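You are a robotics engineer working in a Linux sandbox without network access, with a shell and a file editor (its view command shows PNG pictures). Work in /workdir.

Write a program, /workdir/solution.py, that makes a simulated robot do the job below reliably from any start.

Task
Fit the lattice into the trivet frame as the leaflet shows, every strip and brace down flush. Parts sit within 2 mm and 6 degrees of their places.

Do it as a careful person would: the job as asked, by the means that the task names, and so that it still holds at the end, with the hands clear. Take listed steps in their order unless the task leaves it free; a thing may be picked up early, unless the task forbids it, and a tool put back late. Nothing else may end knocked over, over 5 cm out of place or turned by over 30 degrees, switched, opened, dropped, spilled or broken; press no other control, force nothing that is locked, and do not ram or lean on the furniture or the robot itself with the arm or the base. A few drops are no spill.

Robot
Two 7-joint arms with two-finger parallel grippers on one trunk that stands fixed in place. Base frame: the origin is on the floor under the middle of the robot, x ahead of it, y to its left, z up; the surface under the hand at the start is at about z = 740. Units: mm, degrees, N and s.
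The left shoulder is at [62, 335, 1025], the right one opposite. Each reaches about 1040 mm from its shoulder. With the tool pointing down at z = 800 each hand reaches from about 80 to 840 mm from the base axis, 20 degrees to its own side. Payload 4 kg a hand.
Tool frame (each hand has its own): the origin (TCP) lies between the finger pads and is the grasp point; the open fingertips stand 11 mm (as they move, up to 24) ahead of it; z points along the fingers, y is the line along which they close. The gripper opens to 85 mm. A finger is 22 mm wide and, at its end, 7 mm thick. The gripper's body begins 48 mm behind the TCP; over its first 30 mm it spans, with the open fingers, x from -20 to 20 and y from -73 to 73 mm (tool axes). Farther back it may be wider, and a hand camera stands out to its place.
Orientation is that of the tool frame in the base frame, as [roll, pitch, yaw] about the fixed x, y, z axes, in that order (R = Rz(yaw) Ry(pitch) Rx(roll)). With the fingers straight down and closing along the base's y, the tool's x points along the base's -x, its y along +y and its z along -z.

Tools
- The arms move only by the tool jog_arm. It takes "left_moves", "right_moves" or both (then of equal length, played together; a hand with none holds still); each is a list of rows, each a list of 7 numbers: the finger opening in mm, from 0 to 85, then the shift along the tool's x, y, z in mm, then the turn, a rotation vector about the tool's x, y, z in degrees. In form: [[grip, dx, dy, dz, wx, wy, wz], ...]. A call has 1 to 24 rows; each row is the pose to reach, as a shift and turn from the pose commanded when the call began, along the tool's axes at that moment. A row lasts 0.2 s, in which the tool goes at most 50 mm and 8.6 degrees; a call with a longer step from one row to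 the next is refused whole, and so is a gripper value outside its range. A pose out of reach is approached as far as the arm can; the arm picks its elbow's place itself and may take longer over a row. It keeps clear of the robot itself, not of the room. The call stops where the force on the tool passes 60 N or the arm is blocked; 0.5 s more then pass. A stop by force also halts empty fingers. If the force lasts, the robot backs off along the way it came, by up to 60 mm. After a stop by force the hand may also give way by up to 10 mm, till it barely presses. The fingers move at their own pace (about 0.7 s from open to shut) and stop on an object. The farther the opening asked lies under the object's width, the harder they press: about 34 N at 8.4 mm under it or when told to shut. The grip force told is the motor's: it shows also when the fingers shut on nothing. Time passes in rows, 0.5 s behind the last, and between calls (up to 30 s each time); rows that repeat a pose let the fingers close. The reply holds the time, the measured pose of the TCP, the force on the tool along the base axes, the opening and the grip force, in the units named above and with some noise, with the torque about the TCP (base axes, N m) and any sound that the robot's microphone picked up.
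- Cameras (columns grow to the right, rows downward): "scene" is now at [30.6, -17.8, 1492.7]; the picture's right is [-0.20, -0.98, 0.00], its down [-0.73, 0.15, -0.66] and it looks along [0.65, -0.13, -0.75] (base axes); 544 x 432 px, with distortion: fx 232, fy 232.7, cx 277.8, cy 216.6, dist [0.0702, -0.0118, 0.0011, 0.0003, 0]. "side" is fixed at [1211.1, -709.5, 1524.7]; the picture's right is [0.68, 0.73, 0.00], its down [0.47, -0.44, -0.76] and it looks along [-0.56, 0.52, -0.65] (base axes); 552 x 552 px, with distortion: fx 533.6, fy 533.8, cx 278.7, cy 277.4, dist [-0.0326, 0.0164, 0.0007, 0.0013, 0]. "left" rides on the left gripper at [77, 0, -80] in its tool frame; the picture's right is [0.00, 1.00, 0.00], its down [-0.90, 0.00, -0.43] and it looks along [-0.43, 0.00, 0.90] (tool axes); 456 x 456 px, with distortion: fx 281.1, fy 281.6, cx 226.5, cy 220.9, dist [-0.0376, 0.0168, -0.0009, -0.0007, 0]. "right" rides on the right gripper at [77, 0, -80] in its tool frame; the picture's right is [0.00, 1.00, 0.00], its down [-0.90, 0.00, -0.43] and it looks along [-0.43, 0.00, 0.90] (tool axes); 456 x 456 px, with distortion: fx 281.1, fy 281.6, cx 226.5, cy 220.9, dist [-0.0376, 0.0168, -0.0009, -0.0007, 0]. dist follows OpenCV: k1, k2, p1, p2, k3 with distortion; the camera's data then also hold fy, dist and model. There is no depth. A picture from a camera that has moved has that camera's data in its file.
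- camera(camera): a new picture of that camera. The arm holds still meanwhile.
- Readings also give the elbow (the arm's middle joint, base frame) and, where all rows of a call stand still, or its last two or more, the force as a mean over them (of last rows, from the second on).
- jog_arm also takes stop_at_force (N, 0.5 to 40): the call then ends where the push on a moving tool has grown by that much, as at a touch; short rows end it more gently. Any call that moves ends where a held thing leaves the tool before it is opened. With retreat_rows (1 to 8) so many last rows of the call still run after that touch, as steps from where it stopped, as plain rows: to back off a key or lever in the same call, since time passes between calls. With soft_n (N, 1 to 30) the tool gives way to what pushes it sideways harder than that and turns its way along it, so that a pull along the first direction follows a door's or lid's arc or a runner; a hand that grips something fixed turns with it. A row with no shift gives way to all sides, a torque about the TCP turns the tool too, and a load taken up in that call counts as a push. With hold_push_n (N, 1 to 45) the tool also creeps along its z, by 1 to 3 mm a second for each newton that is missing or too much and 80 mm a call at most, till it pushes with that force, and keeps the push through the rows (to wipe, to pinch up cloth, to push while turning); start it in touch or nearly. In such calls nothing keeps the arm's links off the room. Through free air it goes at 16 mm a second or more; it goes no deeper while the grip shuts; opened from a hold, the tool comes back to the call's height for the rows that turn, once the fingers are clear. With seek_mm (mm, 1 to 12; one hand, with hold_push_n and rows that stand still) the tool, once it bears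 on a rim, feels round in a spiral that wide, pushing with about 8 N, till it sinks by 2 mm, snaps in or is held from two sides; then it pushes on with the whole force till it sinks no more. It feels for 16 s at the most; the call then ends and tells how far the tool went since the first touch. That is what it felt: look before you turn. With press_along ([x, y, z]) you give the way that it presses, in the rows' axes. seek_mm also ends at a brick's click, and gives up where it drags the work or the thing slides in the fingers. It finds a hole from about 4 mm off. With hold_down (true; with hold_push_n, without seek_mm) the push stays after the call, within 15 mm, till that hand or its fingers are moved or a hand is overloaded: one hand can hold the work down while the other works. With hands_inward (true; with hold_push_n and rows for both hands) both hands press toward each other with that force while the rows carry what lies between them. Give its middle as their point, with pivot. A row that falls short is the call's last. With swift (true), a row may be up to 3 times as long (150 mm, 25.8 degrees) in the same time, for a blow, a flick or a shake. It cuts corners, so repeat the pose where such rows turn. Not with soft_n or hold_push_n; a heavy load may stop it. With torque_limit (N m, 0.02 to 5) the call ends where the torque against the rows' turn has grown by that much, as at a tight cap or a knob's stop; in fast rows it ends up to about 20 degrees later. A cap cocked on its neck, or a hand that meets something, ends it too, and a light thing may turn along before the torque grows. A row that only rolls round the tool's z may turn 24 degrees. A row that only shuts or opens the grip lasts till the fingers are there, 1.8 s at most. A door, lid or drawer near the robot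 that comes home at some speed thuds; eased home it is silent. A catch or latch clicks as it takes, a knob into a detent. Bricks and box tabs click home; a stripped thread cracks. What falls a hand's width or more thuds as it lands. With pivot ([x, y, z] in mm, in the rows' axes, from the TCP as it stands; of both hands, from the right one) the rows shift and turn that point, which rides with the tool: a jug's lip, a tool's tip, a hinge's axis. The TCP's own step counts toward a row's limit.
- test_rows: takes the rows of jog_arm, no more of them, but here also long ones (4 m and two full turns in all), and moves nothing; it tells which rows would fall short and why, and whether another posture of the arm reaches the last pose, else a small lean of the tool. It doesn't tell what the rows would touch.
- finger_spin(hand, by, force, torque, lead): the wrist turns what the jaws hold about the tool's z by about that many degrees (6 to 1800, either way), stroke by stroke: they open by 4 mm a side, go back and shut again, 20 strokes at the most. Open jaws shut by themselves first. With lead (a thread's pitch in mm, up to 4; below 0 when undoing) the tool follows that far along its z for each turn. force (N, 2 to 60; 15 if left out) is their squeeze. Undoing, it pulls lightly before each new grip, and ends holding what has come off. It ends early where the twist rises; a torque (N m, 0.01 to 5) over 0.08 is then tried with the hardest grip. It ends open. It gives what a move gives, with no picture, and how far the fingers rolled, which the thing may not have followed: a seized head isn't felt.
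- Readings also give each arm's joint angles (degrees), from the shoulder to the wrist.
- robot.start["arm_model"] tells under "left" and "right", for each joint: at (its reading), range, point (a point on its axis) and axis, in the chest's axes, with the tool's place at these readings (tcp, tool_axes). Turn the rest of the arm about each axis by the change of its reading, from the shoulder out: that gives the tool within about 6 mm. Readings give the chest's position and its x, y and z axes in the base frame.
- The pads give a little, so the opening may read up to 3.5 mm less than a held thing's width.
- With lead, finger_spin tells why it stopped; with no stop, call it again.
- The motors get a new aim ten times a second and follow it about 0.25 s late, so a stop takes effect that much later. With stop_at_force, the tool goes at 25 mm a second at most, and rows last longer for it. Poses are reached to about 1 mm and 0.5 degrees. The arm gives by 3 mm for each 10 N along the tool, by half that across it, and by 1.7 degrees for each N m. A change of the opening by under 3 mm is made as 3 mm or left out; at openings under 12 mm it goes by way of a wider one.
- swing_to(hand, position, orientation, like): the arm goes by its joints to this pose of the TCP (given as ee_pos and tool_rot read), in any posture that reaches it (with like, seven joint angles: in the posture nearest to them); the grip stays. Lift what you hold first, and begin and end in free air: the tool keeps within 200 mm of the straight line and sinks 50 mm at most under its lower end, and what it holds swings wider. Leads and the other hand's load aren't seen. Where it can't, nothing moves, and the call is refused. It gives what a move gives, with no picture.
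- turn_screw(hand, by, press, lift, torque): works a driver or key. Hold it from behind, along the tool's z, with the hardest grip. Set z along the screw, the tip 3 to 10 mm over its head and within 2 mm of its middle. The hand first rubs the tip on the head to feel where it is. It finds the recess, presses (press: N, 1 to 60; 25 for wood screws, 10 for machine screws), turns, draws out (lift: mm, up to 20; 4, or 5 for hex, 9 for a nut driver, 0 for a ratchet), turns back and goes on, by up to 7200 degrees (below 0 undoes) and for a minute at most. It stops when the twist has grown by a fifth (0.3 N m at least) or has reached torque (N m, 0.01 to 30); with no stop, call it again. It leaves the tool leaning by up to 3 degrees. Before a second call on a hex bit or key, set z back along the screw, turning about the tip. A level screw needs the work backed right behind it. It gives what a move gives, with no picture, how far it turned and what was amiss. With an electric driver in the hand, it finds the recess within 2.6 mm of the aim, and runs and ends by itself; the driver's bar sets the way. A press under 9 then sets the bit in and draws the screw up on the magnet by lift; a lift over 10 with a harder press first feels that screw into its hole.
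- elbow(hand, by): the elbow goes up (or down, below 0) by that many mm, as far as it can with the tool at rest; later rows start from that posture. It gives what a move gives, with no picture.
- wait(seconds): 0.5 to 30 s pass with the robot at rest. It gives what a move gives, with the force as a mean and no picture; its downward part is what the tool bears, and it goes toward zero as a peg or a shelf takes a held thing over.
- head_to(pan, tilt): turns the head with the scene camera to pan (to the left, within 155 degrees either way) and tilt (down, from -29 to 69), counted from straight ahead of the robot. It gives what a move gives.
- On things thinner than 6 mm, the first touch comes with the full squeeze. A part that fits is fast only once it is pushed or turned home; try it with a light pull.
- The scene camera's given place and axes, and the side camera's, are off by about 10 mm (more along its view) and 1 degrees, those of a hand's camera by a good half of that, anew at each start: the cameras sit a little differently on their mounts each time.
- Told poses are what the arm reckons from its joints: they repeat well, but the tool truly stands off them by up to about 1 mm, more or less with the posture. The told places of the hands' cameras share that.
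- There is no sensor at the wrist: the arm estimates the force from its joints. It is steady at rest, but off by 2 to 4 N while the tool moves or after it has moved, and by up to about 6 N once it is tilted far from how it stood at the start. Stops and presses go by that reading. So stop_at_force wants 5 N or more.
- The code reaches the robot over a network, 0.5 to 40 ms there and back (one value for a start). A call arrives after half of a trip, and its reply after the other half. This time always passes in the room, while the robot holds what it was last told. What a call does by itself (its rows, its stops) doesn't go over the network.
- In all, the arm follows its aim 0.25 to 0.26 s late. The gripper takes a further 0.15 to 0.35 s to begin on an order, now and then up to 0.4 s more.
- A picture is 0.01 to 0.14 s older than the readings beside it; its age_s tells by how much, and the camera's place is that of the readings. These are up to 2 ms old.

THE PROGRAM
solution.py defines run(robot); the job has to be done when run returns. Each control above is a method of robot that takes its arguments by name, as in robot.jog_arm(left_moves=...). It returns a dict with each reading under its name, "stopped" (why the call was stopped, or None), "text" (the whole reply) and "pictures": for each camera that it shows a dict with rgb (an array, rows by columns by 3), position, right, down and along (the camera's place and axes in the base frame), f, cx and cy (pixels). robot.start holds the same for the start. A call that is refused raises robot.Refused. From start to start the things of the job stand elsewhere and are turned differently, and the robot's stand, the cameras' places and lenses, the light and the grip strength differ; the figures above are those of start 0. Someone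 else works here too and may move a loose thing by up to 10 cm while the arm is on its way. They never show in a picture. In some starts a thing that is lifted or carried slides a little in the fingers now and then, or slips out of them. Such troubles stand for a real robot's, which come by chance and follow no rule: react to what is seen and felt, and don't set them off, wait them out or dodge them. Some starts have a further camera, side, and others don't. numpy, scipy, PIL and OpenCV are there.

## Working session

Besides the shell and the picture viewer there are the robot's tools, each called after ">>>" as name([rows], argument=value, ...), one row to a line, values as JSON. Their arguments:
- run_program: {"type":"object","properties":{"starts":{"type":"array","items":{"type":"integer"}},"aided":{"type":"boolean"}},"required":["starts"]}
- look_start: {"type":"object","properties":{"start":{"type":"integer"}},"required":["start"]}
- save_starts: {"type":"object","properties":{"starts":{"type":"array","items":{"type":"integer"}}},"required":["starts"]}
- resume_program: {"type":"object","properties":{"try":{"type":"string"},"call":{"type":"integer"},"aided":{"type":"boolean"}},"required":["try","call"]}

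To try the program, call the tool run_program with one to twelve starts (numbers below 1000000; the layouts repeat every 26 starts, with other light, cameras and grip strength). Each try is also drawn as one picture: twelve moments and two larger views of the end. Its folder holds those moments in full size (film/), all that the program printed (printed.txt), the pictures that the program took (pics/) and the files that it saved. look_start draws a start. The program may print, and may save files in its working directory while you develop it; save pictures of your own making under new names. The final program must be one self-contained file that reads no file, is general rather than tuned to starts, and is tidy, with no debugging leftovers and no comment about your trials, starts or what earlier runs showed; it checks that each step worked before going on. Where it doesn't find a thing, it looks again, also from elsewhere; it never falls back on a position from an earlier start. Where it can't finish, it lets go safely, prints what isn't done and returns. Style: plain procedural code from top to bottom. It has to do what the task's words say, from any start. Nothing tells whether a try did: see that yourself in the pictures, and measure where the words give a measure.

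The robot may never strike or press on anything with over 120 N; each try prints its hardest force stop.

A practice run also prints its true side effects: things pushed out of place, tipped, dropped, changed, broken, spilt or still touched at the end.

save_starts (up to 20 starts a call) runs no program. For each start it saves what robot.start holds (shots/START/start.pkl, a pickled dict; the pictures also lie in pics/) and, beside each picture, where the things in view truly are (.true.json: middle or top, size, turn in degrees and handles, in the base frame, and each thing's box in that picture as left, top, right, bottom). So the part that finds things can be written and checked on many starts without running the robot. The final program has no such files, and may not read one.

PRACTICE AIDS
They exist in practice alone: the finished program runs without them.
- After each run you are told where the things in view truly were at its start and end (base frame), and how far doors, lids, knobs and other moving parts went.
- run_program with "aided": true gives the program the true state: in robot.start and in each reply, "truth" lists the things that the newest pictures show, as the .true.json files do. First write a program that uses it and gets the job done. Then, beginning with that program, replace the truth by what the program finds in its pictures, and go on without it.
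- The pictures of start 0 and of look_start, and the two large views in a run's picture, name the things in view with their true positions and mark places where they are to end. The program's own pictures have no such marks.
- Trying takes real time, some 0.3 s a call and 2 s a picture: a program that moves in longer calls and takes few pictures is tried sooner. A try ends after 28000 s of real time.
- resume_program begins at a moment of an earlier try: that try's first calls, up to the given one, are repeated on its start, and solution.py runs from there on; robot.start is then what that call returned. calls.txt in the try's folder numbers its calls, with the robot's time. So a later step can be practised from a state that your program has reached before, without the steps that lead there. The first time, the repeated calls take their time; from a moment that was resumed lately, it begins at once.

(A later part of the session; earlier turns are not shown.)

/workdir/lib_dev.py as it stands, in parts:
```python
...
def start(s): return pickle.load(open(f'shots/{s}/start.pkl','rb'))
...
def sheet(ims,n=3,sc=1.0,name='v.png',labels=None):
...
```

```bash
cd /workdir; python3 -c "
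from lib_dev import *
ims=[];lab=[]
for s in range(26):
    d=start(s); p=d['pictures']['right' if s!=14 else 'left']; q=d['pictures']['left' if s!=14 else 'right']
    ims.append(cv2.resize(p['rgb'],(300,300),interpolation=cv2.INTER_AREA)); lab.append(s)
    if s<26: print(s,p['rgb'].shape,p['f'],p['cx'],p['cy'],q['rgb'].shape,q['f'],d['pictures']['scene']['rgb'].shape,d['pictures']['scene']['f'],p['model'],p['dist'][:2])
sheet(ims,6,1,'v.png',lab)
"
```

```text
0 (456, 456, 3) 281.1 226.5 220.9 (456, 456, 3) 281.1 (432, 544, 3) 232.0 radial [-0.0376  0.0168]
1 (456, 456, 3) 281.1 226.5 220.9 (456, 456, 3) 281.1 (432, 544, 3) 225.6 radial [-0.0376  0.0168]
2 (456, 456, 3) 281.1 226.5 220.9 (456, 456, 3) 281.1 (432, 544, 3) 219.9 radial [-0.0376  0.0168]
3 (456, 456, 3) 281.1 226.5 220.9 (456, 456, 3) 281.1 (432, 544, 3) 244.2 radial [-0.0376  0.0168]
4 (456, 456, 3) 281.1 226.5 220.9 (456, 456, 3) 281.1 (432, 544, 3) 241.3 radial [-0.0376  0.0168]
5 (456, 456, 3) 281.1 226.5 220.9 (456, 456, 3) 281.1 (432, 544, 3) 205.2 radial [-0.0376  0.0168]
6 (456, 456, 3) 281.1 226.5 220.9 (456, 456, 3) 281.1 (432, 544, 3) 197.7 radial [-0.0376  0.0168]
7 (456, 456, 3) 281.1 226.5 220.9 (456, 456, 3) 281.1 (432, 544, 3) 192.0 radial [-0.0376  0.0168]
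8 (456, 456, 3) 281.1 226.5 220.9 (456, 456, 3) 281.1 (432, 544, 3) 201.5 radial [-0.0376  0.0168]
9 (456, 456, 3) 281.1 226.5 220.9 (456, 456, 3) 281.1 (432, 544, 3) 252.7 radial [-0.0376  0.0168]
10 (456, 456, 3) 281.1 226.5 220.9 (456, 456, 3) 281.1 (432, 544, 3) 233.8 radial [-0.0376  0.0168]
11 (456, 456, 3) 281.1 226.5 220.9 (456, 456, 3) 281.1 (432, 544, 3) 262.7 radial [-0.0376  0.0168]
12 (456, 456, 3) 281.1 226.5 220.9 (456, 456, 3) 281.1 (432, 544, 3) 270.6 radial [-0.0376  0.0168]
13 (456, 456, 3) 281.1 226.5 220.9 (456, 456, 3) 281.1 (432, 544, 3) 245.5 radial [-0.0376  0.0168]
14 (456, 456, 3) 281.1 226.5 220.9 (456, 456, 3) 281.1 (432, 544, 3) 195.3 radial [-0.0376  0.0168]
15 (456, 456, 3) 281.1 226.5 220.9 (456, 456, 3) 281.1 (432, 544, 3) 265.3 radial [-0.0376  0.0168]
16 (456, 456, 3) 281.1 226.5 220.9 (456, 456, 3) 281.1 (432, 544, 3) 207.1 radial [-0.0376  0.0168]
17 (456, 456, 3) 281.1 226.5 220.9 (456, 456, 3) 281.1 (432, 544, 3) 242.3 radial [-0.0376  0.0168]
18 (456, 456, 3) 281.1 226.5 220.9 (456, 456, 3) 281.1 (432, 544, 3) 249.8 radial [-0.0376  0.0168]
19 (456, 456, 3) 281.1 226.5 220.9 (456, 456, 3) 281.1 (432, 544, 3) 198.4 radial [-0.0376  0.0168]
20 (456, 456, 3) 281.1 226.5 220.9 (456, 456, 3) 281.1 (432, 544, 3) 213.0 radial [-0.0376  0.0168]
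21 (456, 456, 3) 281.1 226.5 220.9 (456, 456, 3) 281.1 (432, 544, 3) 237.5 radial [-0.0376  0.0168]
22 (456, 456, 3) 281.1 226.5 220.9 (456, 456, 3) 281.1 (432, 544, 3) 274.7 radial [-0.0376  0.0168]
23 (456, 456, 3) 281.1 226.5 220.9 (456, 456, 3) 281.1 (432, 544, 3) 242.9 radial [-0.0376  0.0168]
24 (456, 456, 3) 281.1 226.5 220.9 (456, 456, 3) 281.1 (432, 544, 3) 255.2 radial [-0.0376  0.0168]
25 (456, 456, 3) 281.1 226.5 220.9 (456, 456, 3) 281.1 (432, 544, 3) 214.9 radial [-0.0376  0.0168]
```

View /workdir/v.png

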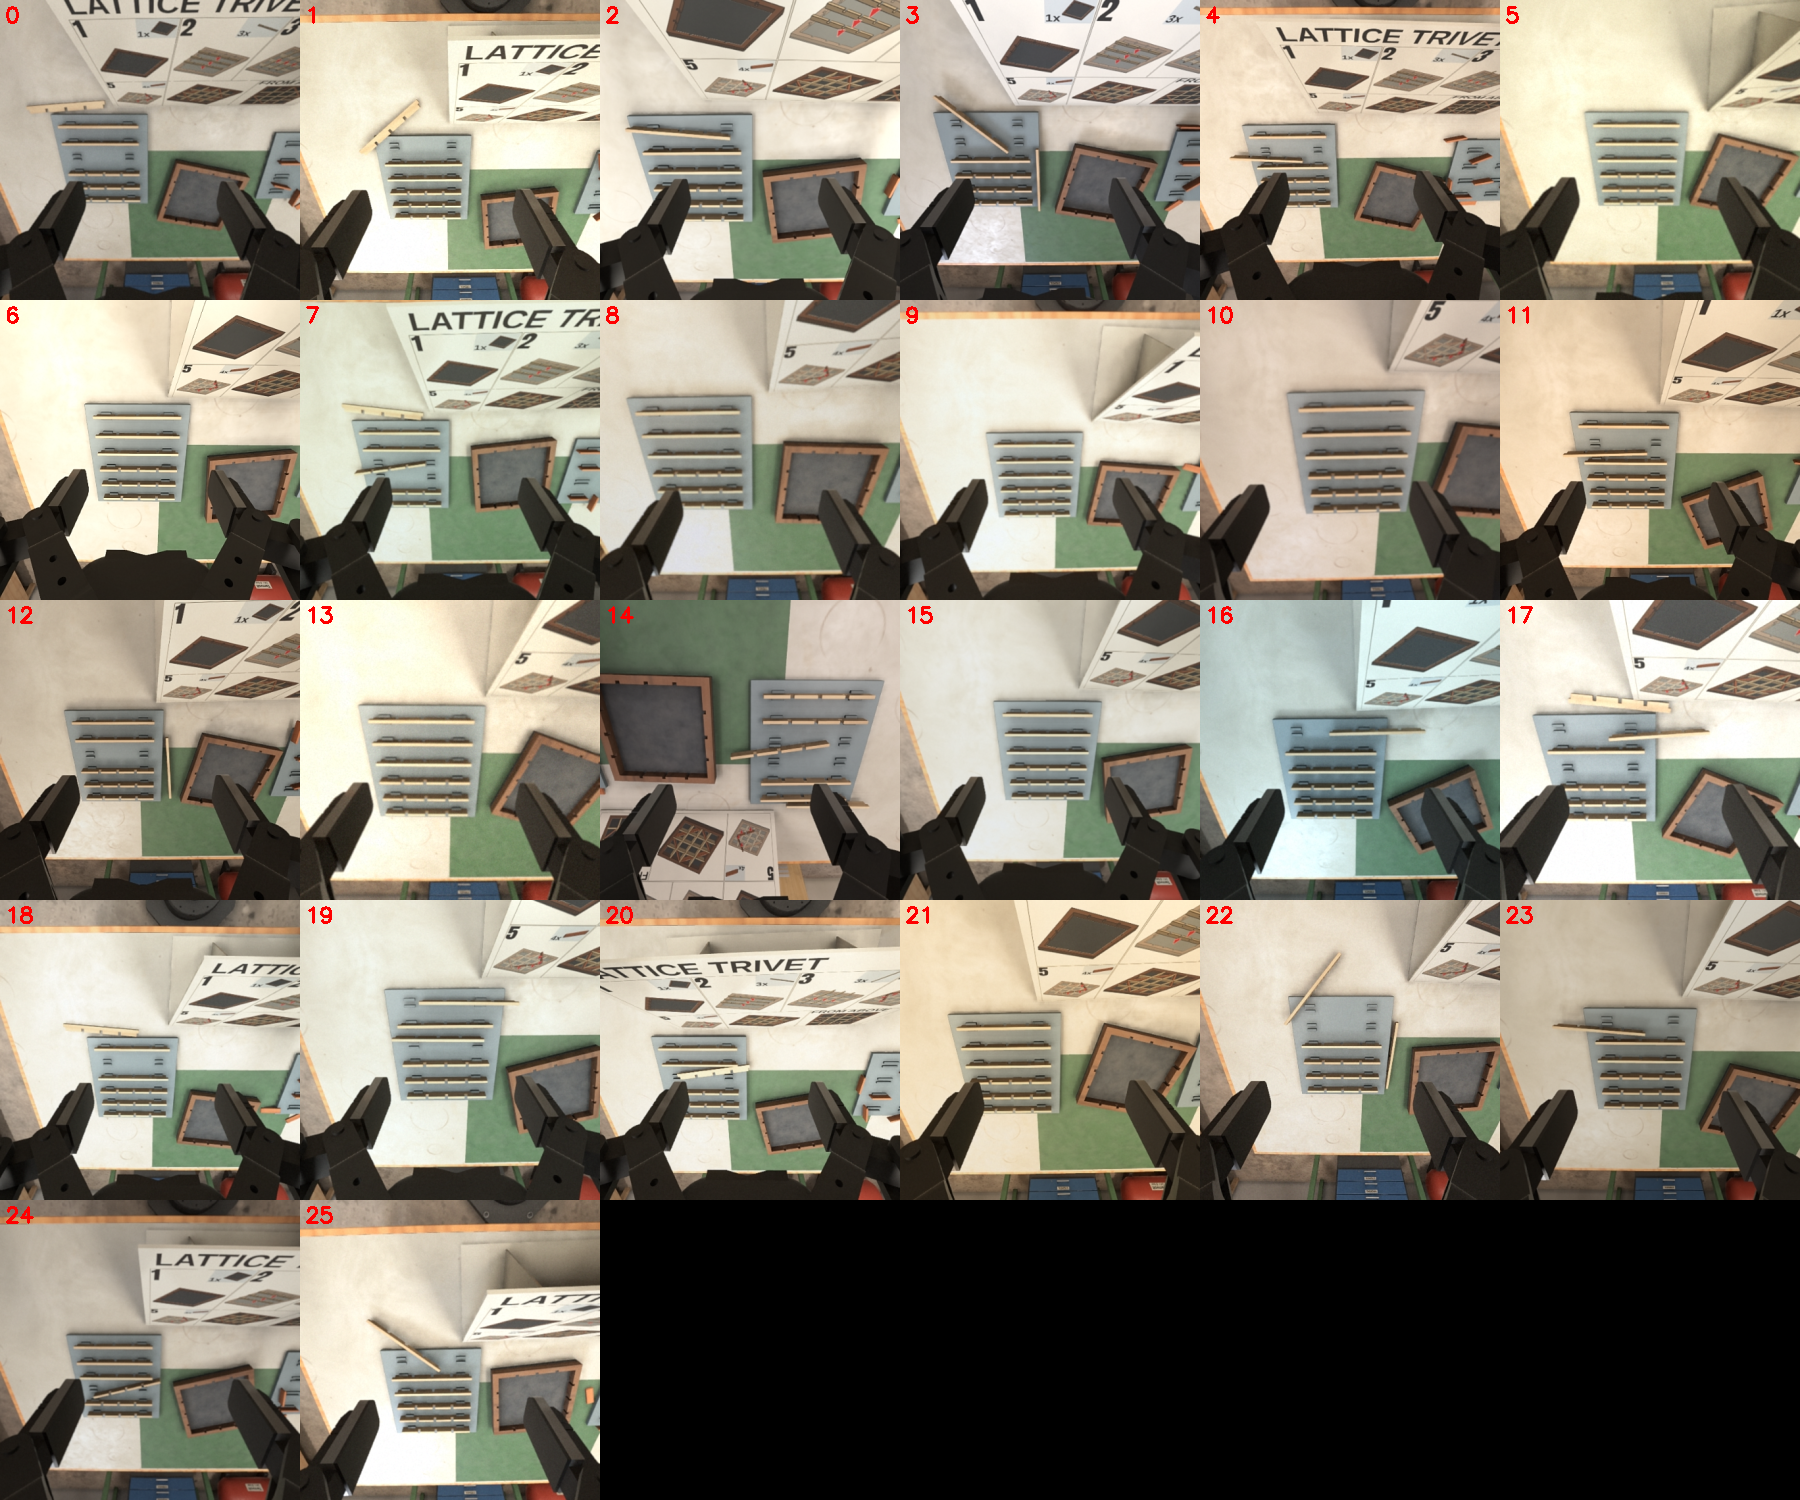

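```bash
cd /workdir; python3 -c "
from lib_dev import *
from scipy.spatial.transform import Rotation as Rot
np.set_printoptions(suppress=True,precision=2,linewidth=200)
for s in (0,1,4,6,10,13,14,25):
    d=start(s)
    for h in ('left','right'):
        p=d['pictures'][h]; R=Rot.from_euler('xyz',d[h+'_tool_rot'],degrees=True).as_matrix()
        m=d['arm_model'][h]; P=np.array(m['point'])
        print(s,h,R.T@(p['position']-d[h+'_ee_pos']),R.T@p['along'],R.T@p['right'],P[0],np.linalg.norm(P[3]-P[1]).round(1),np.linalg.norm(P[5]-P[3]).round(1),np.linalg.norm(P[5]-m['tcp']).round(1),m['at'][6],m['range'][6])
"
```

```text
0 left [ 77.1    1.18 -80.4 ] [-0.43  0.    0.9 ] [-0.  1. -0.] [  60.   330.  -128.4] 420.7 314.5 309.5 140.62 [-175.0, 175.0]
0 right [ 77.56  -0.5  -80.04] [-0.43 -0.    0.9 ] [-0.  1.  0.] [  60.  -330.  -128.4] 420.8 314.3 309.5 144.84 [-175.0, 175.0]
1 left [ 77.14   1.1  -80.57] [-0.43 -0.    0.9 ] [-0.  1.  0.] [  60.   330.  -128.4] 420.8 314.4 309.5 144.69 [-175.0, 175.0]
1 right [ 77.6   -0.66 -80.2 ] [-0.43 -0.    0.9 ] [-0.  1.  0.] [  60.  -330.  -128.4] 420.8 314.5 309.5 145.6 [-175.0, 175.0]
4 left [ 77.2   1.6 -80.3] [-0.43  0.    0.9 ] [-0.  1. -0.] [  60.   330.  -128.4] 420.7 314.4 309.5 -135.82 [-175.0, 175.0]
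4 right [ 77.5  -0.5 -80.2] [-0.43  0.    0.9 ] [-0.  1. -0.] [  60.  -330.  -128.4] 420.8 314.4 309.5 142.89 [-175.0, 175.0]
6 left [ 77.2   1.2 -80.2] [-0.43 -0.    0.9 ] [-0.  1.  0.] [  60.   330.  -128.4] 420.8 314.4 309.5 141.27 [-175.0, 175.0]
6 right [ 77.1  -0.2 -78.6] [-0.43 -0.    0.9 ] [-0.  1.  0.] [  60.  -330.  -128.4] 420.8 314.4 309.5 143.68 [-175.0, 175.0]
10 left [ 77.4   0.8 -80.6] [-0.43 -0.    0.9 ] [0. 1. 0.] [  60.   330.  -128.4] 420.8 314.4 309.5 148.61 [-175.0, 175.0]
10 right [ 77.5  -0.3 -80.2] [-0.43 -0.    0.9 ] [0. 1. 0.] [  60.  -330.  -128.4] 420.8 314.4 309.5 152.33 [-175.0, 175.0]
13 left [ 77.16   1.17 -80.43] [-0.43 -0.    0.9 ] [0. 1. 0.] [  60.   330.  -128.4] 420.8 314.4 309.5 138.35 [-175.0, 175.0]
13 right [ 77.86  -0.9  -80.04] [-0.43  0.    0.9 ] [0. 1. 0.] [  60.  -330.  -128.4] 420.8 314.5 309.5 141.14 [-175.0, 175.0]
14 left [ 77.2   1.1 -80.3] [-0.43 -0.    0.9 ] [-0.  1. -0.] [  60.   330.  -128.4] 420.7 314.4 309.5 139.53 [-175.0, 175.0]
14 right [ 77.56  -0.44 -80.24] [-0.43  0.    0.9 ] [-0.  1. -0.] [  60.  -330.  -128.4] 420.8 314.5 309.5 141.16 [-175.0, 175.0]
25 left [ 77.76   1.2  -80.24] [-0.43  0.    0.9 ] [ 0.  1. -0.] [  60.   330.  -128.4] 420.7 314.5 309.5 -136.61 [-175.0, 175.0]
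25 right [ 78.   -0.5 -80.3] [-0.43 -0.    0.9 ] [0. 1. 0.] [  60.  -330.  -128.4] 420.9 314.5 309.5 138.76 [-175.0, 175.0]
```

```bash
mkdir -p /workdir/dev; cd /workdir/dev; cat > g0.py <<'E'
import numpy as np, cv2, pickle, sys
from scipy.spatial.transform import Rotation
from scipy.optimize import least_squares
sys.path.insert(0,'/workdir')
from lib_dev import sheet
np.set_printoptions(suppress=True,linewidth=200,precision=3)
def place(p=(0,0,0),w=(0,0,0)):
    T=np.eye(4); T[:3,:3]=Rotation.from_rotvec(w,degrees=True).as_matrix(); T[:3,3]=p; return T
inv=np.linalg.inv
def apply(T,P): return np.asarray(P,float)@T[:3,:3].T+T[:3,3]
def gap(A,B):
    D=inv(A)@B; return np.r_[D[:3,3],Rotation.from_matrix(D[:3,:3]).as_rotvec(degrees=True)]
def told(p):
    T=np.eye(4); T[:3,:3]=Rotation.from_matrix(np.c_[p['right'],p['down'],p['along']]).as_matrix(); T[:3,3]=p['position']; return T
def tool(p):
    s=p['state'];h=p['hand'];T=np.eye(4);T[:3,:3]=Rotation.from_euler('xyz',s[h+'_tool_rot'],degrees=True).as_matrix();T[:3,3]=s[h+'_ee_pos'];return T
def pixels(p,Q):
    x=Q[...,0]/Q[...,2]; y=Q[...,1]/Q[...,2]
    k1,k2,p1,p2,k3=p['dist']; r=x*x+y*y; f=1+k1*r+k2*r*r+k3*r**3
    return np.stack([p['cx']+p['f']*(x*f+2*p1*x*y+p2*(r+2*x*x)),p['cy']+p['fy']*(y*f+p1*(r+2*y*y)+2*p2*x*y)],-1)
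def search(p,M,P,D,r):
    Q=apply(M,P); uv=pixels(p,Q); t=pixels(p,apply(M,P+D*.5))-uv; t/=np.linalg.norm(t,axis=1)[:,None]; n=np.c_[-t[:,1],t[:,0]]
    ok=(uv.min(1)>r+2)&(uv.max(1)<453-r)&(Q[:,2]>10)
    s=np.arange(-r-1,r+1.01,.25)
    if 'img' not in p: p['img']=cv2.GaussianBlur(p['rgb'].astype(np.float32),(0,0),.7)
    prof=0
    for k in (-1,0,1):
        m=(uv[:,None]+n[:,None]*s[None,:,None]+k*t[:,None]).astype(np.float32)
        prof=prof+cv2.remap(p['img'],m[...,0],m[...,1],cv2.INTER_CUBIC)/3
    g=np.linalg.norm(prof[:,4:]-prof[:,:-4],axis=2); s=s[2:-2]
    i=np.clip(g.argmax(1),2,len(s)-3); a=np.arange(len(i))
    y0,y1,y2=g[a,i-2],g[a,i],g[a,i+2]
    off=s[i]+.25*(y0-y2)/np.minimum(y0-2*y1+y2,-1e-6)
    ok&=(y1>8)&(y1>y0)&(y1>y2)
    return ok,n,(n*uv).sum(1)+off
def seg(a,b,m=1,st=1.5):
    a=np.array(a,float);b=np.array(b,float);L=np.linalg.norm(b-a);d=(b-a)/L
    k=max(1,int(round(np.round(L)/st)))
    return a+d*(m+(L-2*m)*(np.arange(k)+.5)/k)[:,None],np.tile(d,(k,1))
E
cat > m1.py <<'E'
from g0 import *
def model(g):
    o,a,d,w,pt,fl,bias=g; E=[]
    def add(a_,b_,k):
        a_=np.array(a_,float);b_=np.array(b_,float);t=np.linspace(.2,.8,k) if k<5 else np.linspace(.04,.96,k)
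        E.append((a_+(b_-a_)*t[:,None],np.tile((b_-a_)/np.linalg.norm(b_-a_),(k,1))))
    for q in range(4):
        R=place(w=(0,0,90*q))[:3,:3]; f=lambda x,y,z=28:R@[x,y,z]
        add(f(o,-o),f(o,o),80)
        ys=[-a,-pt-w/2,-pt+w/2,-w/2,w/2,pt-w/2,pt+w/2,a]
        for i in range(0,8,2): add(f(a,ys[i]),f(a,ys[i+1]),16)
        for i in (1,3,5):
            add(f(a+d,ys[i]),f(a+d,ys[i+1]),3);add(f(a,ys[i]),f(a+d,ys[i]),3);add(f(a,ys[i+1]),f(a+d,ys[i+1]),3)
    return np.vstack([e[0] for e in E]),np.vstack([e[1] for e in E])
L=pickle.load(open('../runs/004_start0/log.pkl','rb'))+pickle.load(open('../runs/005_start0/log.pkl','rb'))
V=[L[i] for i in (0,1,3,5,15,45)]
g=np.array([103,89,5,6.4,46,10,0.]); F=place((755,-129,740),(0,0,167))
for p in V:
    print(gap(tool(p),told(p)))
    M=inv(told(p))@F; P,D=model(g)
    for r in (25,18,12,8,5,3,2,2):
        ok,n,t=search(p,M,P,D,r)
        x=least_squares(lambda x:(n[ok]*pixels(p,apply(M@place(x[:3],x[3:]),P[ok]))).sum(1)-t[ok],np.zeros(6),loss='cauchy',f_scale=r/8)
        M=M@place(x.x[:3],x.x[3:])
    p['M']=M; print(ok.sum(),np.median(abs(x.fun)),gap(F,told(p)@M))
for it in range(3):
    P,D=model(g); ms=[search(p,p['M'],P,D,2) for p in V]
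    def res(x):
        P,_=model(np.r_[103,x[:4],10,0]); return np.concatenate([(n[ok]*pixels(p,apply(p['M']@place(x[4+6*i:7+6*i],x[7+6*i:10+6*i]),P[ok]))).sum(1)-t[ok] for i,(p,(ok,n,t)) in enumerate(zip(V,ms))])
    x=least_squares(res,np.r_[g[1:5],np.zeros(6*len(V))],loss='cauchy',f_scale=.3); g[1:5]=x.x[:4]
    for i,p in enumerate(V): p['M']=p['M']@place(x.x[4+6*i:7+6*i],x.x[7+6*i:10+6*i])
    print(g,np.median(abs(x.fun)))
ims=[]
for p in V:
    im=cv2.resize(p['rgb'],None,fx=2,fy=2); uv=pixels(p,apply(p['M'],P))
    for u in uv: cv2.circle(im,(int(u[0]*2+1),int(u[1]*2+1)),1,(0,255,255),-1)
    ims.append(im)
sheet(ims,3,.6,'../v.png')
E
python3 m1.py
```

```text
[ 77.914  -0.405 -80.451 -19.979 -19.979  88.328]
670 0.1819818135535698 [-0.975 -0.942 -1.731  0.05   0.448 -0.111]
[ 77.956  -0.332 -79.934 -19.888 -19.984  88.331]
595 0.20659532553812454 [-0.14  -1.281 -1.89   0.214  0.284 -0.07 ]
[ 77.679  -0.339 -80.103 -19.948 -20.07   88.366]
224 0.07169230680224814 [ 81.976  38.558  40.075 -44.582  21.744  48.832]
[ 77.819  -0.562 -80.333 -19.969 -19.96   88.371]
546 0.14827377726966517 [-1.061 -0.257 -2.283  0.265  0.283 -0.094]
[ 77.815  -0.607 -80.052 -20.05  -19.978  88.331]
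586 0.20058415601798885 [-1.275  0.374 -2.007  0.009 -0.395 -0.014]
[ 77.973  -0.477 -80.199 -20.002 -20.042  88.361]
533 0.18924047179228864 [-1.52   0.066 -1.651  0.025 -0.436 -0.018]
[103.     89.274   4.964   6.465  46.107  10.      0.   ] 0.11027180456589747
[103.     89.274   4.961   6.46   46.111  10.      0.   ] 0.10798751032609744
[103.     89.273   4.962   6.461  46.111  10.      0.   ] 0.11014410768524385
```

View /workdir/v.png

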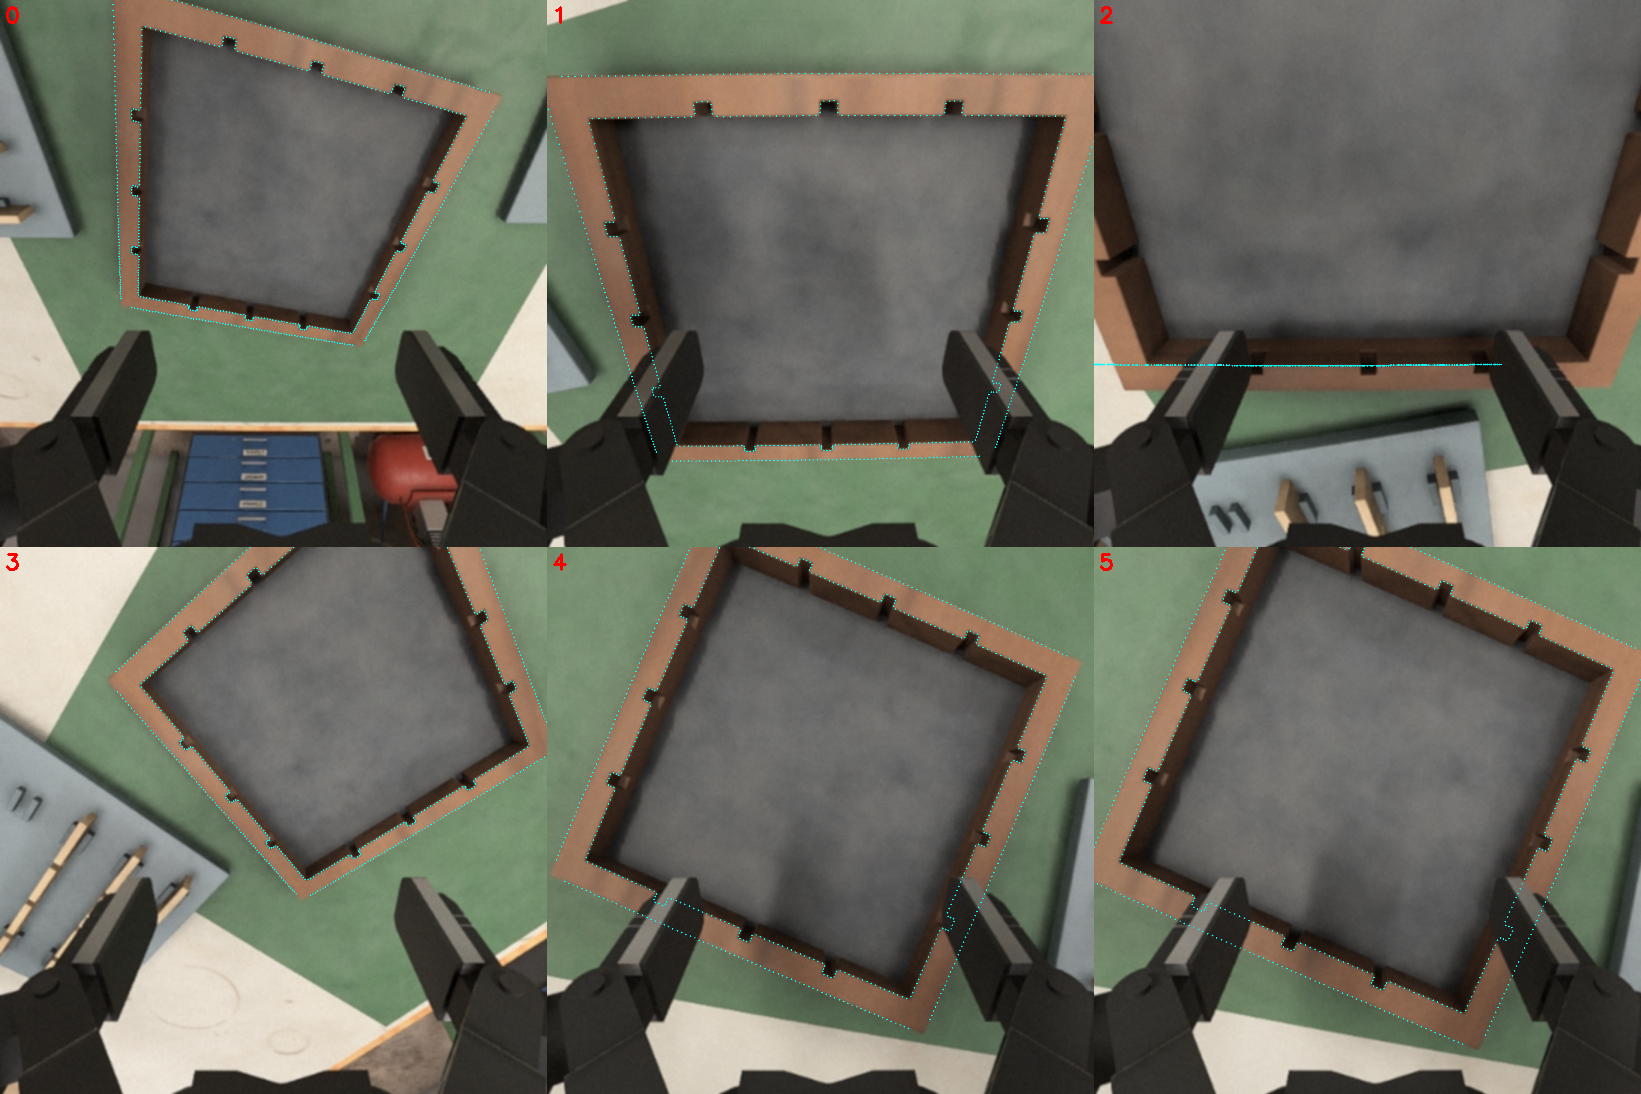

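```bash
cd /workdir/dev; cat > a_geo.py <<'E'
"""Fit the lattice into the trivet frame: three bearers, three cross strips, eight braces.

Units are mm, degrees and N. Poses are 4 x 4 matrices in the base frame. A part's own axes are
x along its length, y across its thickness and z up as it sits in the frame. The frame's own x
runs along the bearers, and its origin lies on the bench under its middle.
"""
import cv2
import numpy as np
from numpy.linalg import inv, norm
from scipy.optimize import least_squares
from scipy.spatial.transform import Rotation

HANDS = ("left", "right")
OTHER = {"left": "right", "right": "left"}
SIDE = {"left": 1, "right": -1}
UP = np.array([0.0, 0.0, 1.0])
BENCH = 740.0
RIM = 28.0
PITCH = 46.0
NOTCH = 6.4
HALF = {"bearer": np.array([93.5, 3.0, 9.0]),
        "cross": np.array([93.5, 3.0, 9.0]),
        "brace": np.array([28.0, 2.5, 9.0])}


# ---------------------------------------------------------------- poses and boxes

def pose(shift=(0, 0, 0), turn=(0, 0, 0)):
    """Pose, or array of poses, from a shift and a rotation vector."""
    shift, turn = np.broadcast_arrays(np.asarray(shift, float), np.asarray(turn, float))
    T = np.zeros(shift.shape[:-1] + (4, 4))
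    R = Rotation.from_rotvec(np.radians(turn).reshape(-1, 3)).as_matrix()
    T[..., :3, :3] = R.reshape(T.shape[:-2] + (3, 3))
    T[..., :3, 3] = shift
    T[..., 3, 3] = 1
    return T


def axes_pose(x, y, z, origin):
    x, y, z, origin = np.broadcast_arrays(x, y, z, origin)
    T = np.zeros(x.shape[:-1] + (4, 4))
    T[..., :3, :] = np.stack([x, y, z, origin], -1)
    T[..., 3, 3] = 1
    return T


def offset(A, B):
    """Shift and rotation vector that lead from A to B, in A's axes."""
    D = inv(A) @ B
    turn = Rotation.from_matrix(D[..., :3, :3].reshape(-1, 3, 3)).as_rotvec(degrees=True)
    return np.concatenate([D[..., :3, 3], turn.reshape(D.shape[:-2] + (3,))], -1)


def nudged(T, step):
    return T @ pose(step[..., :3], step[..., 3:])


def raised(T, height):
    return pose(np.multiply.outer(height, UP)) @ T


def apply(T, points):
    return np.asarray(points, float) @ T[:3, :3].T + T[:3, 3]


def unit(v):
    return v / np.maximum(norm(v, axis=-1, keepdims=True), 1e-9)


def dot(a, b):
    return (a * b).sum(-1)


def grid(*values):
    """All combinations of the given values, one per row."""
    return np.stack(np.meshgrid(*values, indexing="ij"), -1).reshape(-1, len(values)).astype(float)


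def boxes(*spans):
    """Boxes from (x0, x1, y0, y1, z0, z1). Each is five rows: three axes, middle, half sizes."""
    spans = np.array(spans, float).reshape(-1, 3, 2)
    B = np.zeros((len(spans), 5, 3))
    B[:, :3] = np.eye(3)
    B[:, 3] = spans.mean(2)
    B[:, 4] = np.abs(spans[..., 1] - spans[..., 0]) / 2
    return B


def placed(T, B):
    """The boxes B carried by a pose, or by each of an array of poses."""
    out = np.empty(T.shape[:-2] + B.shape)
    out[..., :4, :] = B[:, :4] @ np.swapaxes(T[..., None, :3, :3], -1, -2)
    out[..., 3, :] += T[..., None, :3, 3]
    out[..., 4, :] = B[:, 4]
    return out


def grown(B, margin):
    B = B.copy()
    B[..., 4, :] += margin
    return B


def clearance(A, B, enough=8.0):
    """Gap, up to `enough`, between the boxes B and each of the sets of boxes A; below 0 they overlap."""
    out = np.full(len(A), enough)
    for first in range(0, len(A) if len(B) else 0, 200):
        some = A[first:first + 200]
        apart = some[:, :, None, 3] - B[:, 3]
        outside = np.maximum(np.abs(np.einsum("knmj,mij->knmi", apart, B[:, :3])) - B[:, 4], 0)
        k, n, m = np.nonzero(norm(outside, axis=-1) < norm(some[:, :, 4], axis=-1)[..., None] + enough)
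        a, b = some[k, n], B[m]
        skew = np.cross(a[:, :3, None], b[:, None, :3]).reshape(-1, 9, 3)
        axes = np.concatenate([a[:, :3], b[:, :3], skew], 1)
        gaps = np.abs(axes @ apart[k, n, m][..., None])
        for box in (a, b):
            gaps -= np.abs(axes @ box[:, :3].transpose(0, 2, 1)) @ box[:, 4, :, None]
        length = norm(axes, axis=-1)
        gaps = np.where(length > 1e-3, gaps[..., 0] / np.maximum(length, 1e-3), -np.inf)
        np.minimum.at(out, first + k, gaps.max(1, initial=-np.inf))
    return out


def hidden(eye, points, B):
    """Which points lie behind or in one of the boxes, seen from `eye`."""
    out = np.zeros(len(points), bool)
    if len(points) == 0 or len(B) == 0:
        return out
    rays = (points - eye).astype(np.float32)
    middle = unit(rays.mean(0))
    spread = np.arccos(np.clip((unit(rays) @ middle).min(), -1, 1))
    away = norm(B[:, 3] - eye, axis=1)
    size = np.arcsin(np.minimum(norm(B[:, 4], axis=1) / away, 1))
    size[size > 1.57] = np.pi
    for box in B[np.arccos(np.clip(unit(B[:, 3] - eye) @ middle, -1, 1)) < spread + size]:
        start = (box[:3] @ (eye - box[3])).astype(np.float32)[:, None]
        speed = box[:3].astype(np.float32) @ rays.T + np.float32(1e-6)
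        half = np.copysign(box[4].astype(np.float32)[:, None], speed)
        enter, leave = ((-half - start) / speed).max(0), ((half - start) / speed).min(0)
        out |= (enter < leave) & (enter < 1) & (leave > 0)
    return out


# ---------------------------------------------------------------- shapes of the things

def edge_samples(a, b, normals, widths, spacing):
    """Rows of point, direction, the two faces' normals and their widths, along the edge a-b."""
    length = norm(b - a)
    count = max(1, int(length / spacing))
    inset = min(1.0, length / 4)
    along = inset + (length - 2 * inset) * (np.arange(count) + 0.5) / count
    rest = np.concatenate([unit(b - a), *normals, widths])
    return np.hstack([a + along[:, None] * unit(b - a), np.tile(rest, (count, 1))])


def prism_edges(outline, axis, low, high, spacing, top_only=False):
    """Edge samples of an anticlockwise outline that is drawn out from low to high along an axis."""
    basis = np.roll(np.eye(3), -axis - 1, 0)
    corners = np.array(outline, float) @ basis[:2]
    along = basis[2]
    sides = np.roll(corners, -1, 0) - corners
    normals, lengths = unit(np.cross(sides, along)), norm(sides, axis=1)
    rows = []
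    for i, corner in enumerate(corners):
        for level, sign in ((high, 1),) if top_only else ((high, 1), (low, -1)):
            a = corner + level * along
            widths = (high - low, 6.0 if axis == 2 else 18.0)
            short = spacing / 2 if lengths[i] < 20 else spacing
            rows.append(edge_samples(a, a + sides[i], (normals[i], sign * along), widths, short))
        if not top_only and np.cross(sides[i - 1], sides[i]) @ along > 0:
            rows.append(edge_samples(corner + low * along, corner + high * along,
                                     (normals[i - 1], normals[i]), (lengths[i - 1], lengths[i]), spacing / 2))
    return np.vstack(rows)


def notched(start, end, level, depth):
    """Corners of a side that runs from start to end and has the three notches."""
    way = np.sign(end - start)
    corners = [(start, level)]
    for middle in way * PITCH * np.array([-1, 0, 1]):
        a, b = middle - way * NOTCH / 2, middle + way * NOTCH / 2
        corners += [(a, level), (a, level + depth), (b, level + depth), (b, level)]
    return corners + [(end, level)]


def between_notches(half):
    cuts = [-half] + [k * PITCH + s * NOTCH / 2 for k in (-1, 0, 1) for s in (-1, 1)] + [half]
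    return list(zip(cuts[::2], cuts[1::2]))


def rectangle(x, y):
    return [(x, -y), (x, y), (-x, y), (-x, -y)]


def build_shapes():
    end, thick, high = HALF["bearer"]
    shoulder = 88.7
    bearer = [(-end, -high), (end, -high)] + notched(end, -end, high, -high)
    cross = notched(-shoulder, shoulder, -high, high) + [
        (shoulder, 0), (end, 0), (end, high), (-end, high), (-end, 0), (-shoulder, 0)]
    tip, web, _ = HALF["brace"]
    brace = [(tip, 0), (tip - web, web), (web - tip, web), (-tip, 0), (web - tip, -web), (tip - web, -web)]
    wall = notched(89, -89, -89, -5)[:-1]
    opening = [corner for q in range(4) for corner in apply(pose(turn=(0, 0, -90 * q)), np.c_[wall, np.zeros(len(wall))])[:, :2]]
    point = web / np.sqrt(2)
    points = placed(pose([(tip - web, 0, 0), (web - tip, 0, 0)], (0, 0, 45)), boxes((-point, point, -point, point, -high, high)))
    return {
        "bearer": {"edges": prism_edges([(z, x) for x, z in bearer[::-1]], 1, -thick, thick, 3.0),
                   "solid": boxes((-end, end, -thick, thick, -high, 0),
                                  *[(a, b, -thick, thick, -high, high) for a, b in between_notches(end)])},
        "cross": {"edges": prism_edges([(z, x) for x, z in cross[::-1]], 1, -thick, thick, 3.0),
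                  "solid": boxes((-end, end, -thick, thick, 0, high),
                                 *[(a, b, -thick, thick, -high, high) for a, b in between_notches(shoulder)])},
        "brace": {"edges": prism_edges(brace, 2, -high, high, 2.0),
                  "solid": np.vstack([boxes((web - tip, tip - web, -web, web, -high, high)), points[:, 0]])},
        "frame": {"edges": np.vstack([prism_edges(rectangle(103, 103), 2, 0, RIM, 3.0, True),
                                      prism_edges(opening, 2, 10, RIM, 3.0, True)]),
                  "solid": boxes((94, 103, -103, 103, 0, RIM), (-103, -94, -103, 103, 0, RIM),
                                 (-103, 103, 94, 103, 0, RIM), (-103, 103, -103, -94, 0, RIM),
                                 (-103, 103, -103, 103, 0, 10))},
    }


SHAPES = build_shapes()
E
cat > b_arm.py <<'E'


# ---------------------------------------------------------------- the hands and arms

UPPER_ARM, FOREARM, WRIST = 420.8, 314.4, 309.5
LONGEST = 724.0


def fingertip(opening):
    """How far the fingertips stand ahead of the TCP."""
    return np.sqrt(57.5 ** 2 - (opening / 2 - 5.6) ** 2) - 33.1


def finger_boxes(opening):
    h, tip = opening / 2, fingertip(opening)
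    spans = []
    for s in (-1, 1):
        spans += [(-11, 11, s * h, s * (h + 7.5), tip - 38, tip),
                  (-14, 14, s * (h + 1), s * (h + 15), tip - 52, tip - 17),
                  (-20, 20, s * (h + 1), s * (h + 33), tip - 72, tip - 42)]
    return boxes(*spans)


def hand_boxes(opening):
    body = boxes((-22, 22, -73, 73, -98, -45), (-46, 46, -46, 46, -WRIST - 40, -88),
                 (40, 85, -48, 48, -205, -160), (40, 108, -25, 25, -125, -81))
    return np.vstack([finger_boxes(opening), body])


def arm_frames(hand, T, swivel=20.0):
    """Shoulder, elbow and wrist for tool poses T, with the elbow up and swung out by `swivel`."""
    shoulder = np.array([60.0, 330.0 * SIDE[hand], 1025.0])
    wrist = T[..., :3, 3] - WRIST * T[..., :3, 2]
    span = np.minimum(norm(wrist - shoulder, axis=-1, keepdims=True), UPPER_ARM + FOREARM - 0.5)
    along = unit(wrist - shoulder)
    left = unit(np.cross(UP, along))
    swung = np.radians(swivel)
    bend = np.cos(swung) * np.cross(along, left) + SIDE[hand] * np.sin(swung) * left
    foot = (UPPER_ARM ** 2 - FOREARM ** 2 + span ** 2) / (2 * span)
    return shoulder, shoulder + foot * along + np.sqrt(np.maximum(UPPER_ARM ** 2 - foot ** 2, 0)) * bend, wrist


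def posture(hand, T):
    """Shoulder-to-wrist distance and the three wrist angles that tool poses T ask for."""
    shoulder, elbow, wrist = arm_frames(hand, T)
    forearm, z = unit(wrist - elbow), T[..., :3, 2]
    elbow_axis = unit(np.cross(elbow - shoulder, forearm))
    wrist_axis = unit(np.cross(forearm, z))
    roll = np.arctan2(dot(np.cross(elbow_axis, wrist_axis), forearm), dot(elbow_axis, wrist_axis))
    bend = np.arccos(np.clip(dot(forearm, z), -1, 1))
    twist = np.arctan2(dot(wrist_axis, -T[..., :3, 0]), dot(wrist_axis, -T[..., :3, 1]))
    return norm(wrist - shoulder, axis=-1), np.degrees(roll), np.degrees(bend), np.degrees(twist)
E
cat > t1.py <<'E'
exec(open('a_geo.py').read()); exec(open('b_arm.py').read())
import pickle
np.set_printoptions(suppress=True,linewidth=200,precision=1)
print({k:len(v['edges']) for k,v in SHAPES.items()})
L=pickle.load(open('../runs/004_start0/log.pkl','rb'))+pickle.load(open('../runs/005_start0/log.pkl','rb'))[:1]
for p in L:
    s=p['state'];h=p['hand'];T=np.eye(4);T[:3,:3]=Rotation.from_euler('xyz',s[h+'_tool_rot'],degrees=True).as_matrix();T[:3,3]=s[h+'_ee_pos']
    sw=np.arange(-30,70); e=[norm(arm_frames(h,T,w)[1]-s[h+'_elbow']) for w in sw]
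    print(h,np.array(posture(h,T)),s[h+'_joint angles'],sw[np.argmin(e)],round(min(e)))
E
python3 t1.py
```

```text
{'bearer': 416, 'cross': 432, 'brace': 232, 'frame': 600}
right [ 682.9  -24.4   72.7 -152.7] [3.1, 64.1, -53.8, 42.6, 52.8, 80.0, 143.2] 50 1
right [ 717.   -19.3   84.4 -145.3] [8.4, 75.7, -50.9, 24.3, 48.3, 88.4, 139.5] 52 1
right [ 678.2  -42.5   51.4 -128.9] [5.8, 72.7, -43.0, 44.7, 64.9, 58.6, 122.6] 43 0
right [694.3 -20.8  75.  -58.1] [0.3, 72.4, -42.2, 37.6, 40.9, 78.8, 51.8] 42 1
right [697.9 -20.4  76.3 -58.7] [0.6, 73.1, -42.2, 36.0, 40.6, 79.7, 52.5] 43 1
right [ 726.2  -19.1   94.7 -115.4] [6.1, 70.9, -46.4, 17.1, 43.3, 96.8, 111.8] 50 1
right [ 620.8  -20.5   71.4 -173.3] [-30.3, 58.4, -61.2, 64.1, 49.2, 81.9, 157.7] 52 1
right [ 555.1  -34.3   26.3 -165.1] [-38.2, 63.4, -54.6, 81.6, 70.7, 42.3, 143.6] 48 0
right [ 426.9  -67.2   13.8 -132.9] [-46.7, 51.4, -49.6, 109.4, 84.2, 28.6, 122.5] 38 2
right [535.5 -23.3  55.9 179.5] [-50.8, 56.1, -62.0, 86.2, 51.3, 69.3, 160.7] 50 1
right [496.9 -29.1  44.6 -89.9] [-46.9, 50.5, -38.2, 95.3, 39.8, 48.6, 81.8] 30 1
left [666.9  17.1  91.6 154.9] [8.0, 41.0, -19.0, 49.8, 12.1, 90.9, 157.8] 16 1
left [647.5  20.4  75.3 153.1] [7.7, 50.8, -17.9, 56.5, 14.8, 74.5, 156.4] 16 1
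left [676.6  20.8  72.1 153.6] [12.1, 64.1, -15.6, 46.1, 14.7, 71.3, 156.3] 16 1
left [676.8  27.7  55.6 155.5] [7.3, 66.6, -13.8, 46.1, 19.0, 54.2, 159.3] 15 1
right [543.2 -47.9  31.2  44.6] [1.6, 49.9, -29.1, 84.9, 50.8, 32.4, -46.3] 23 2
```

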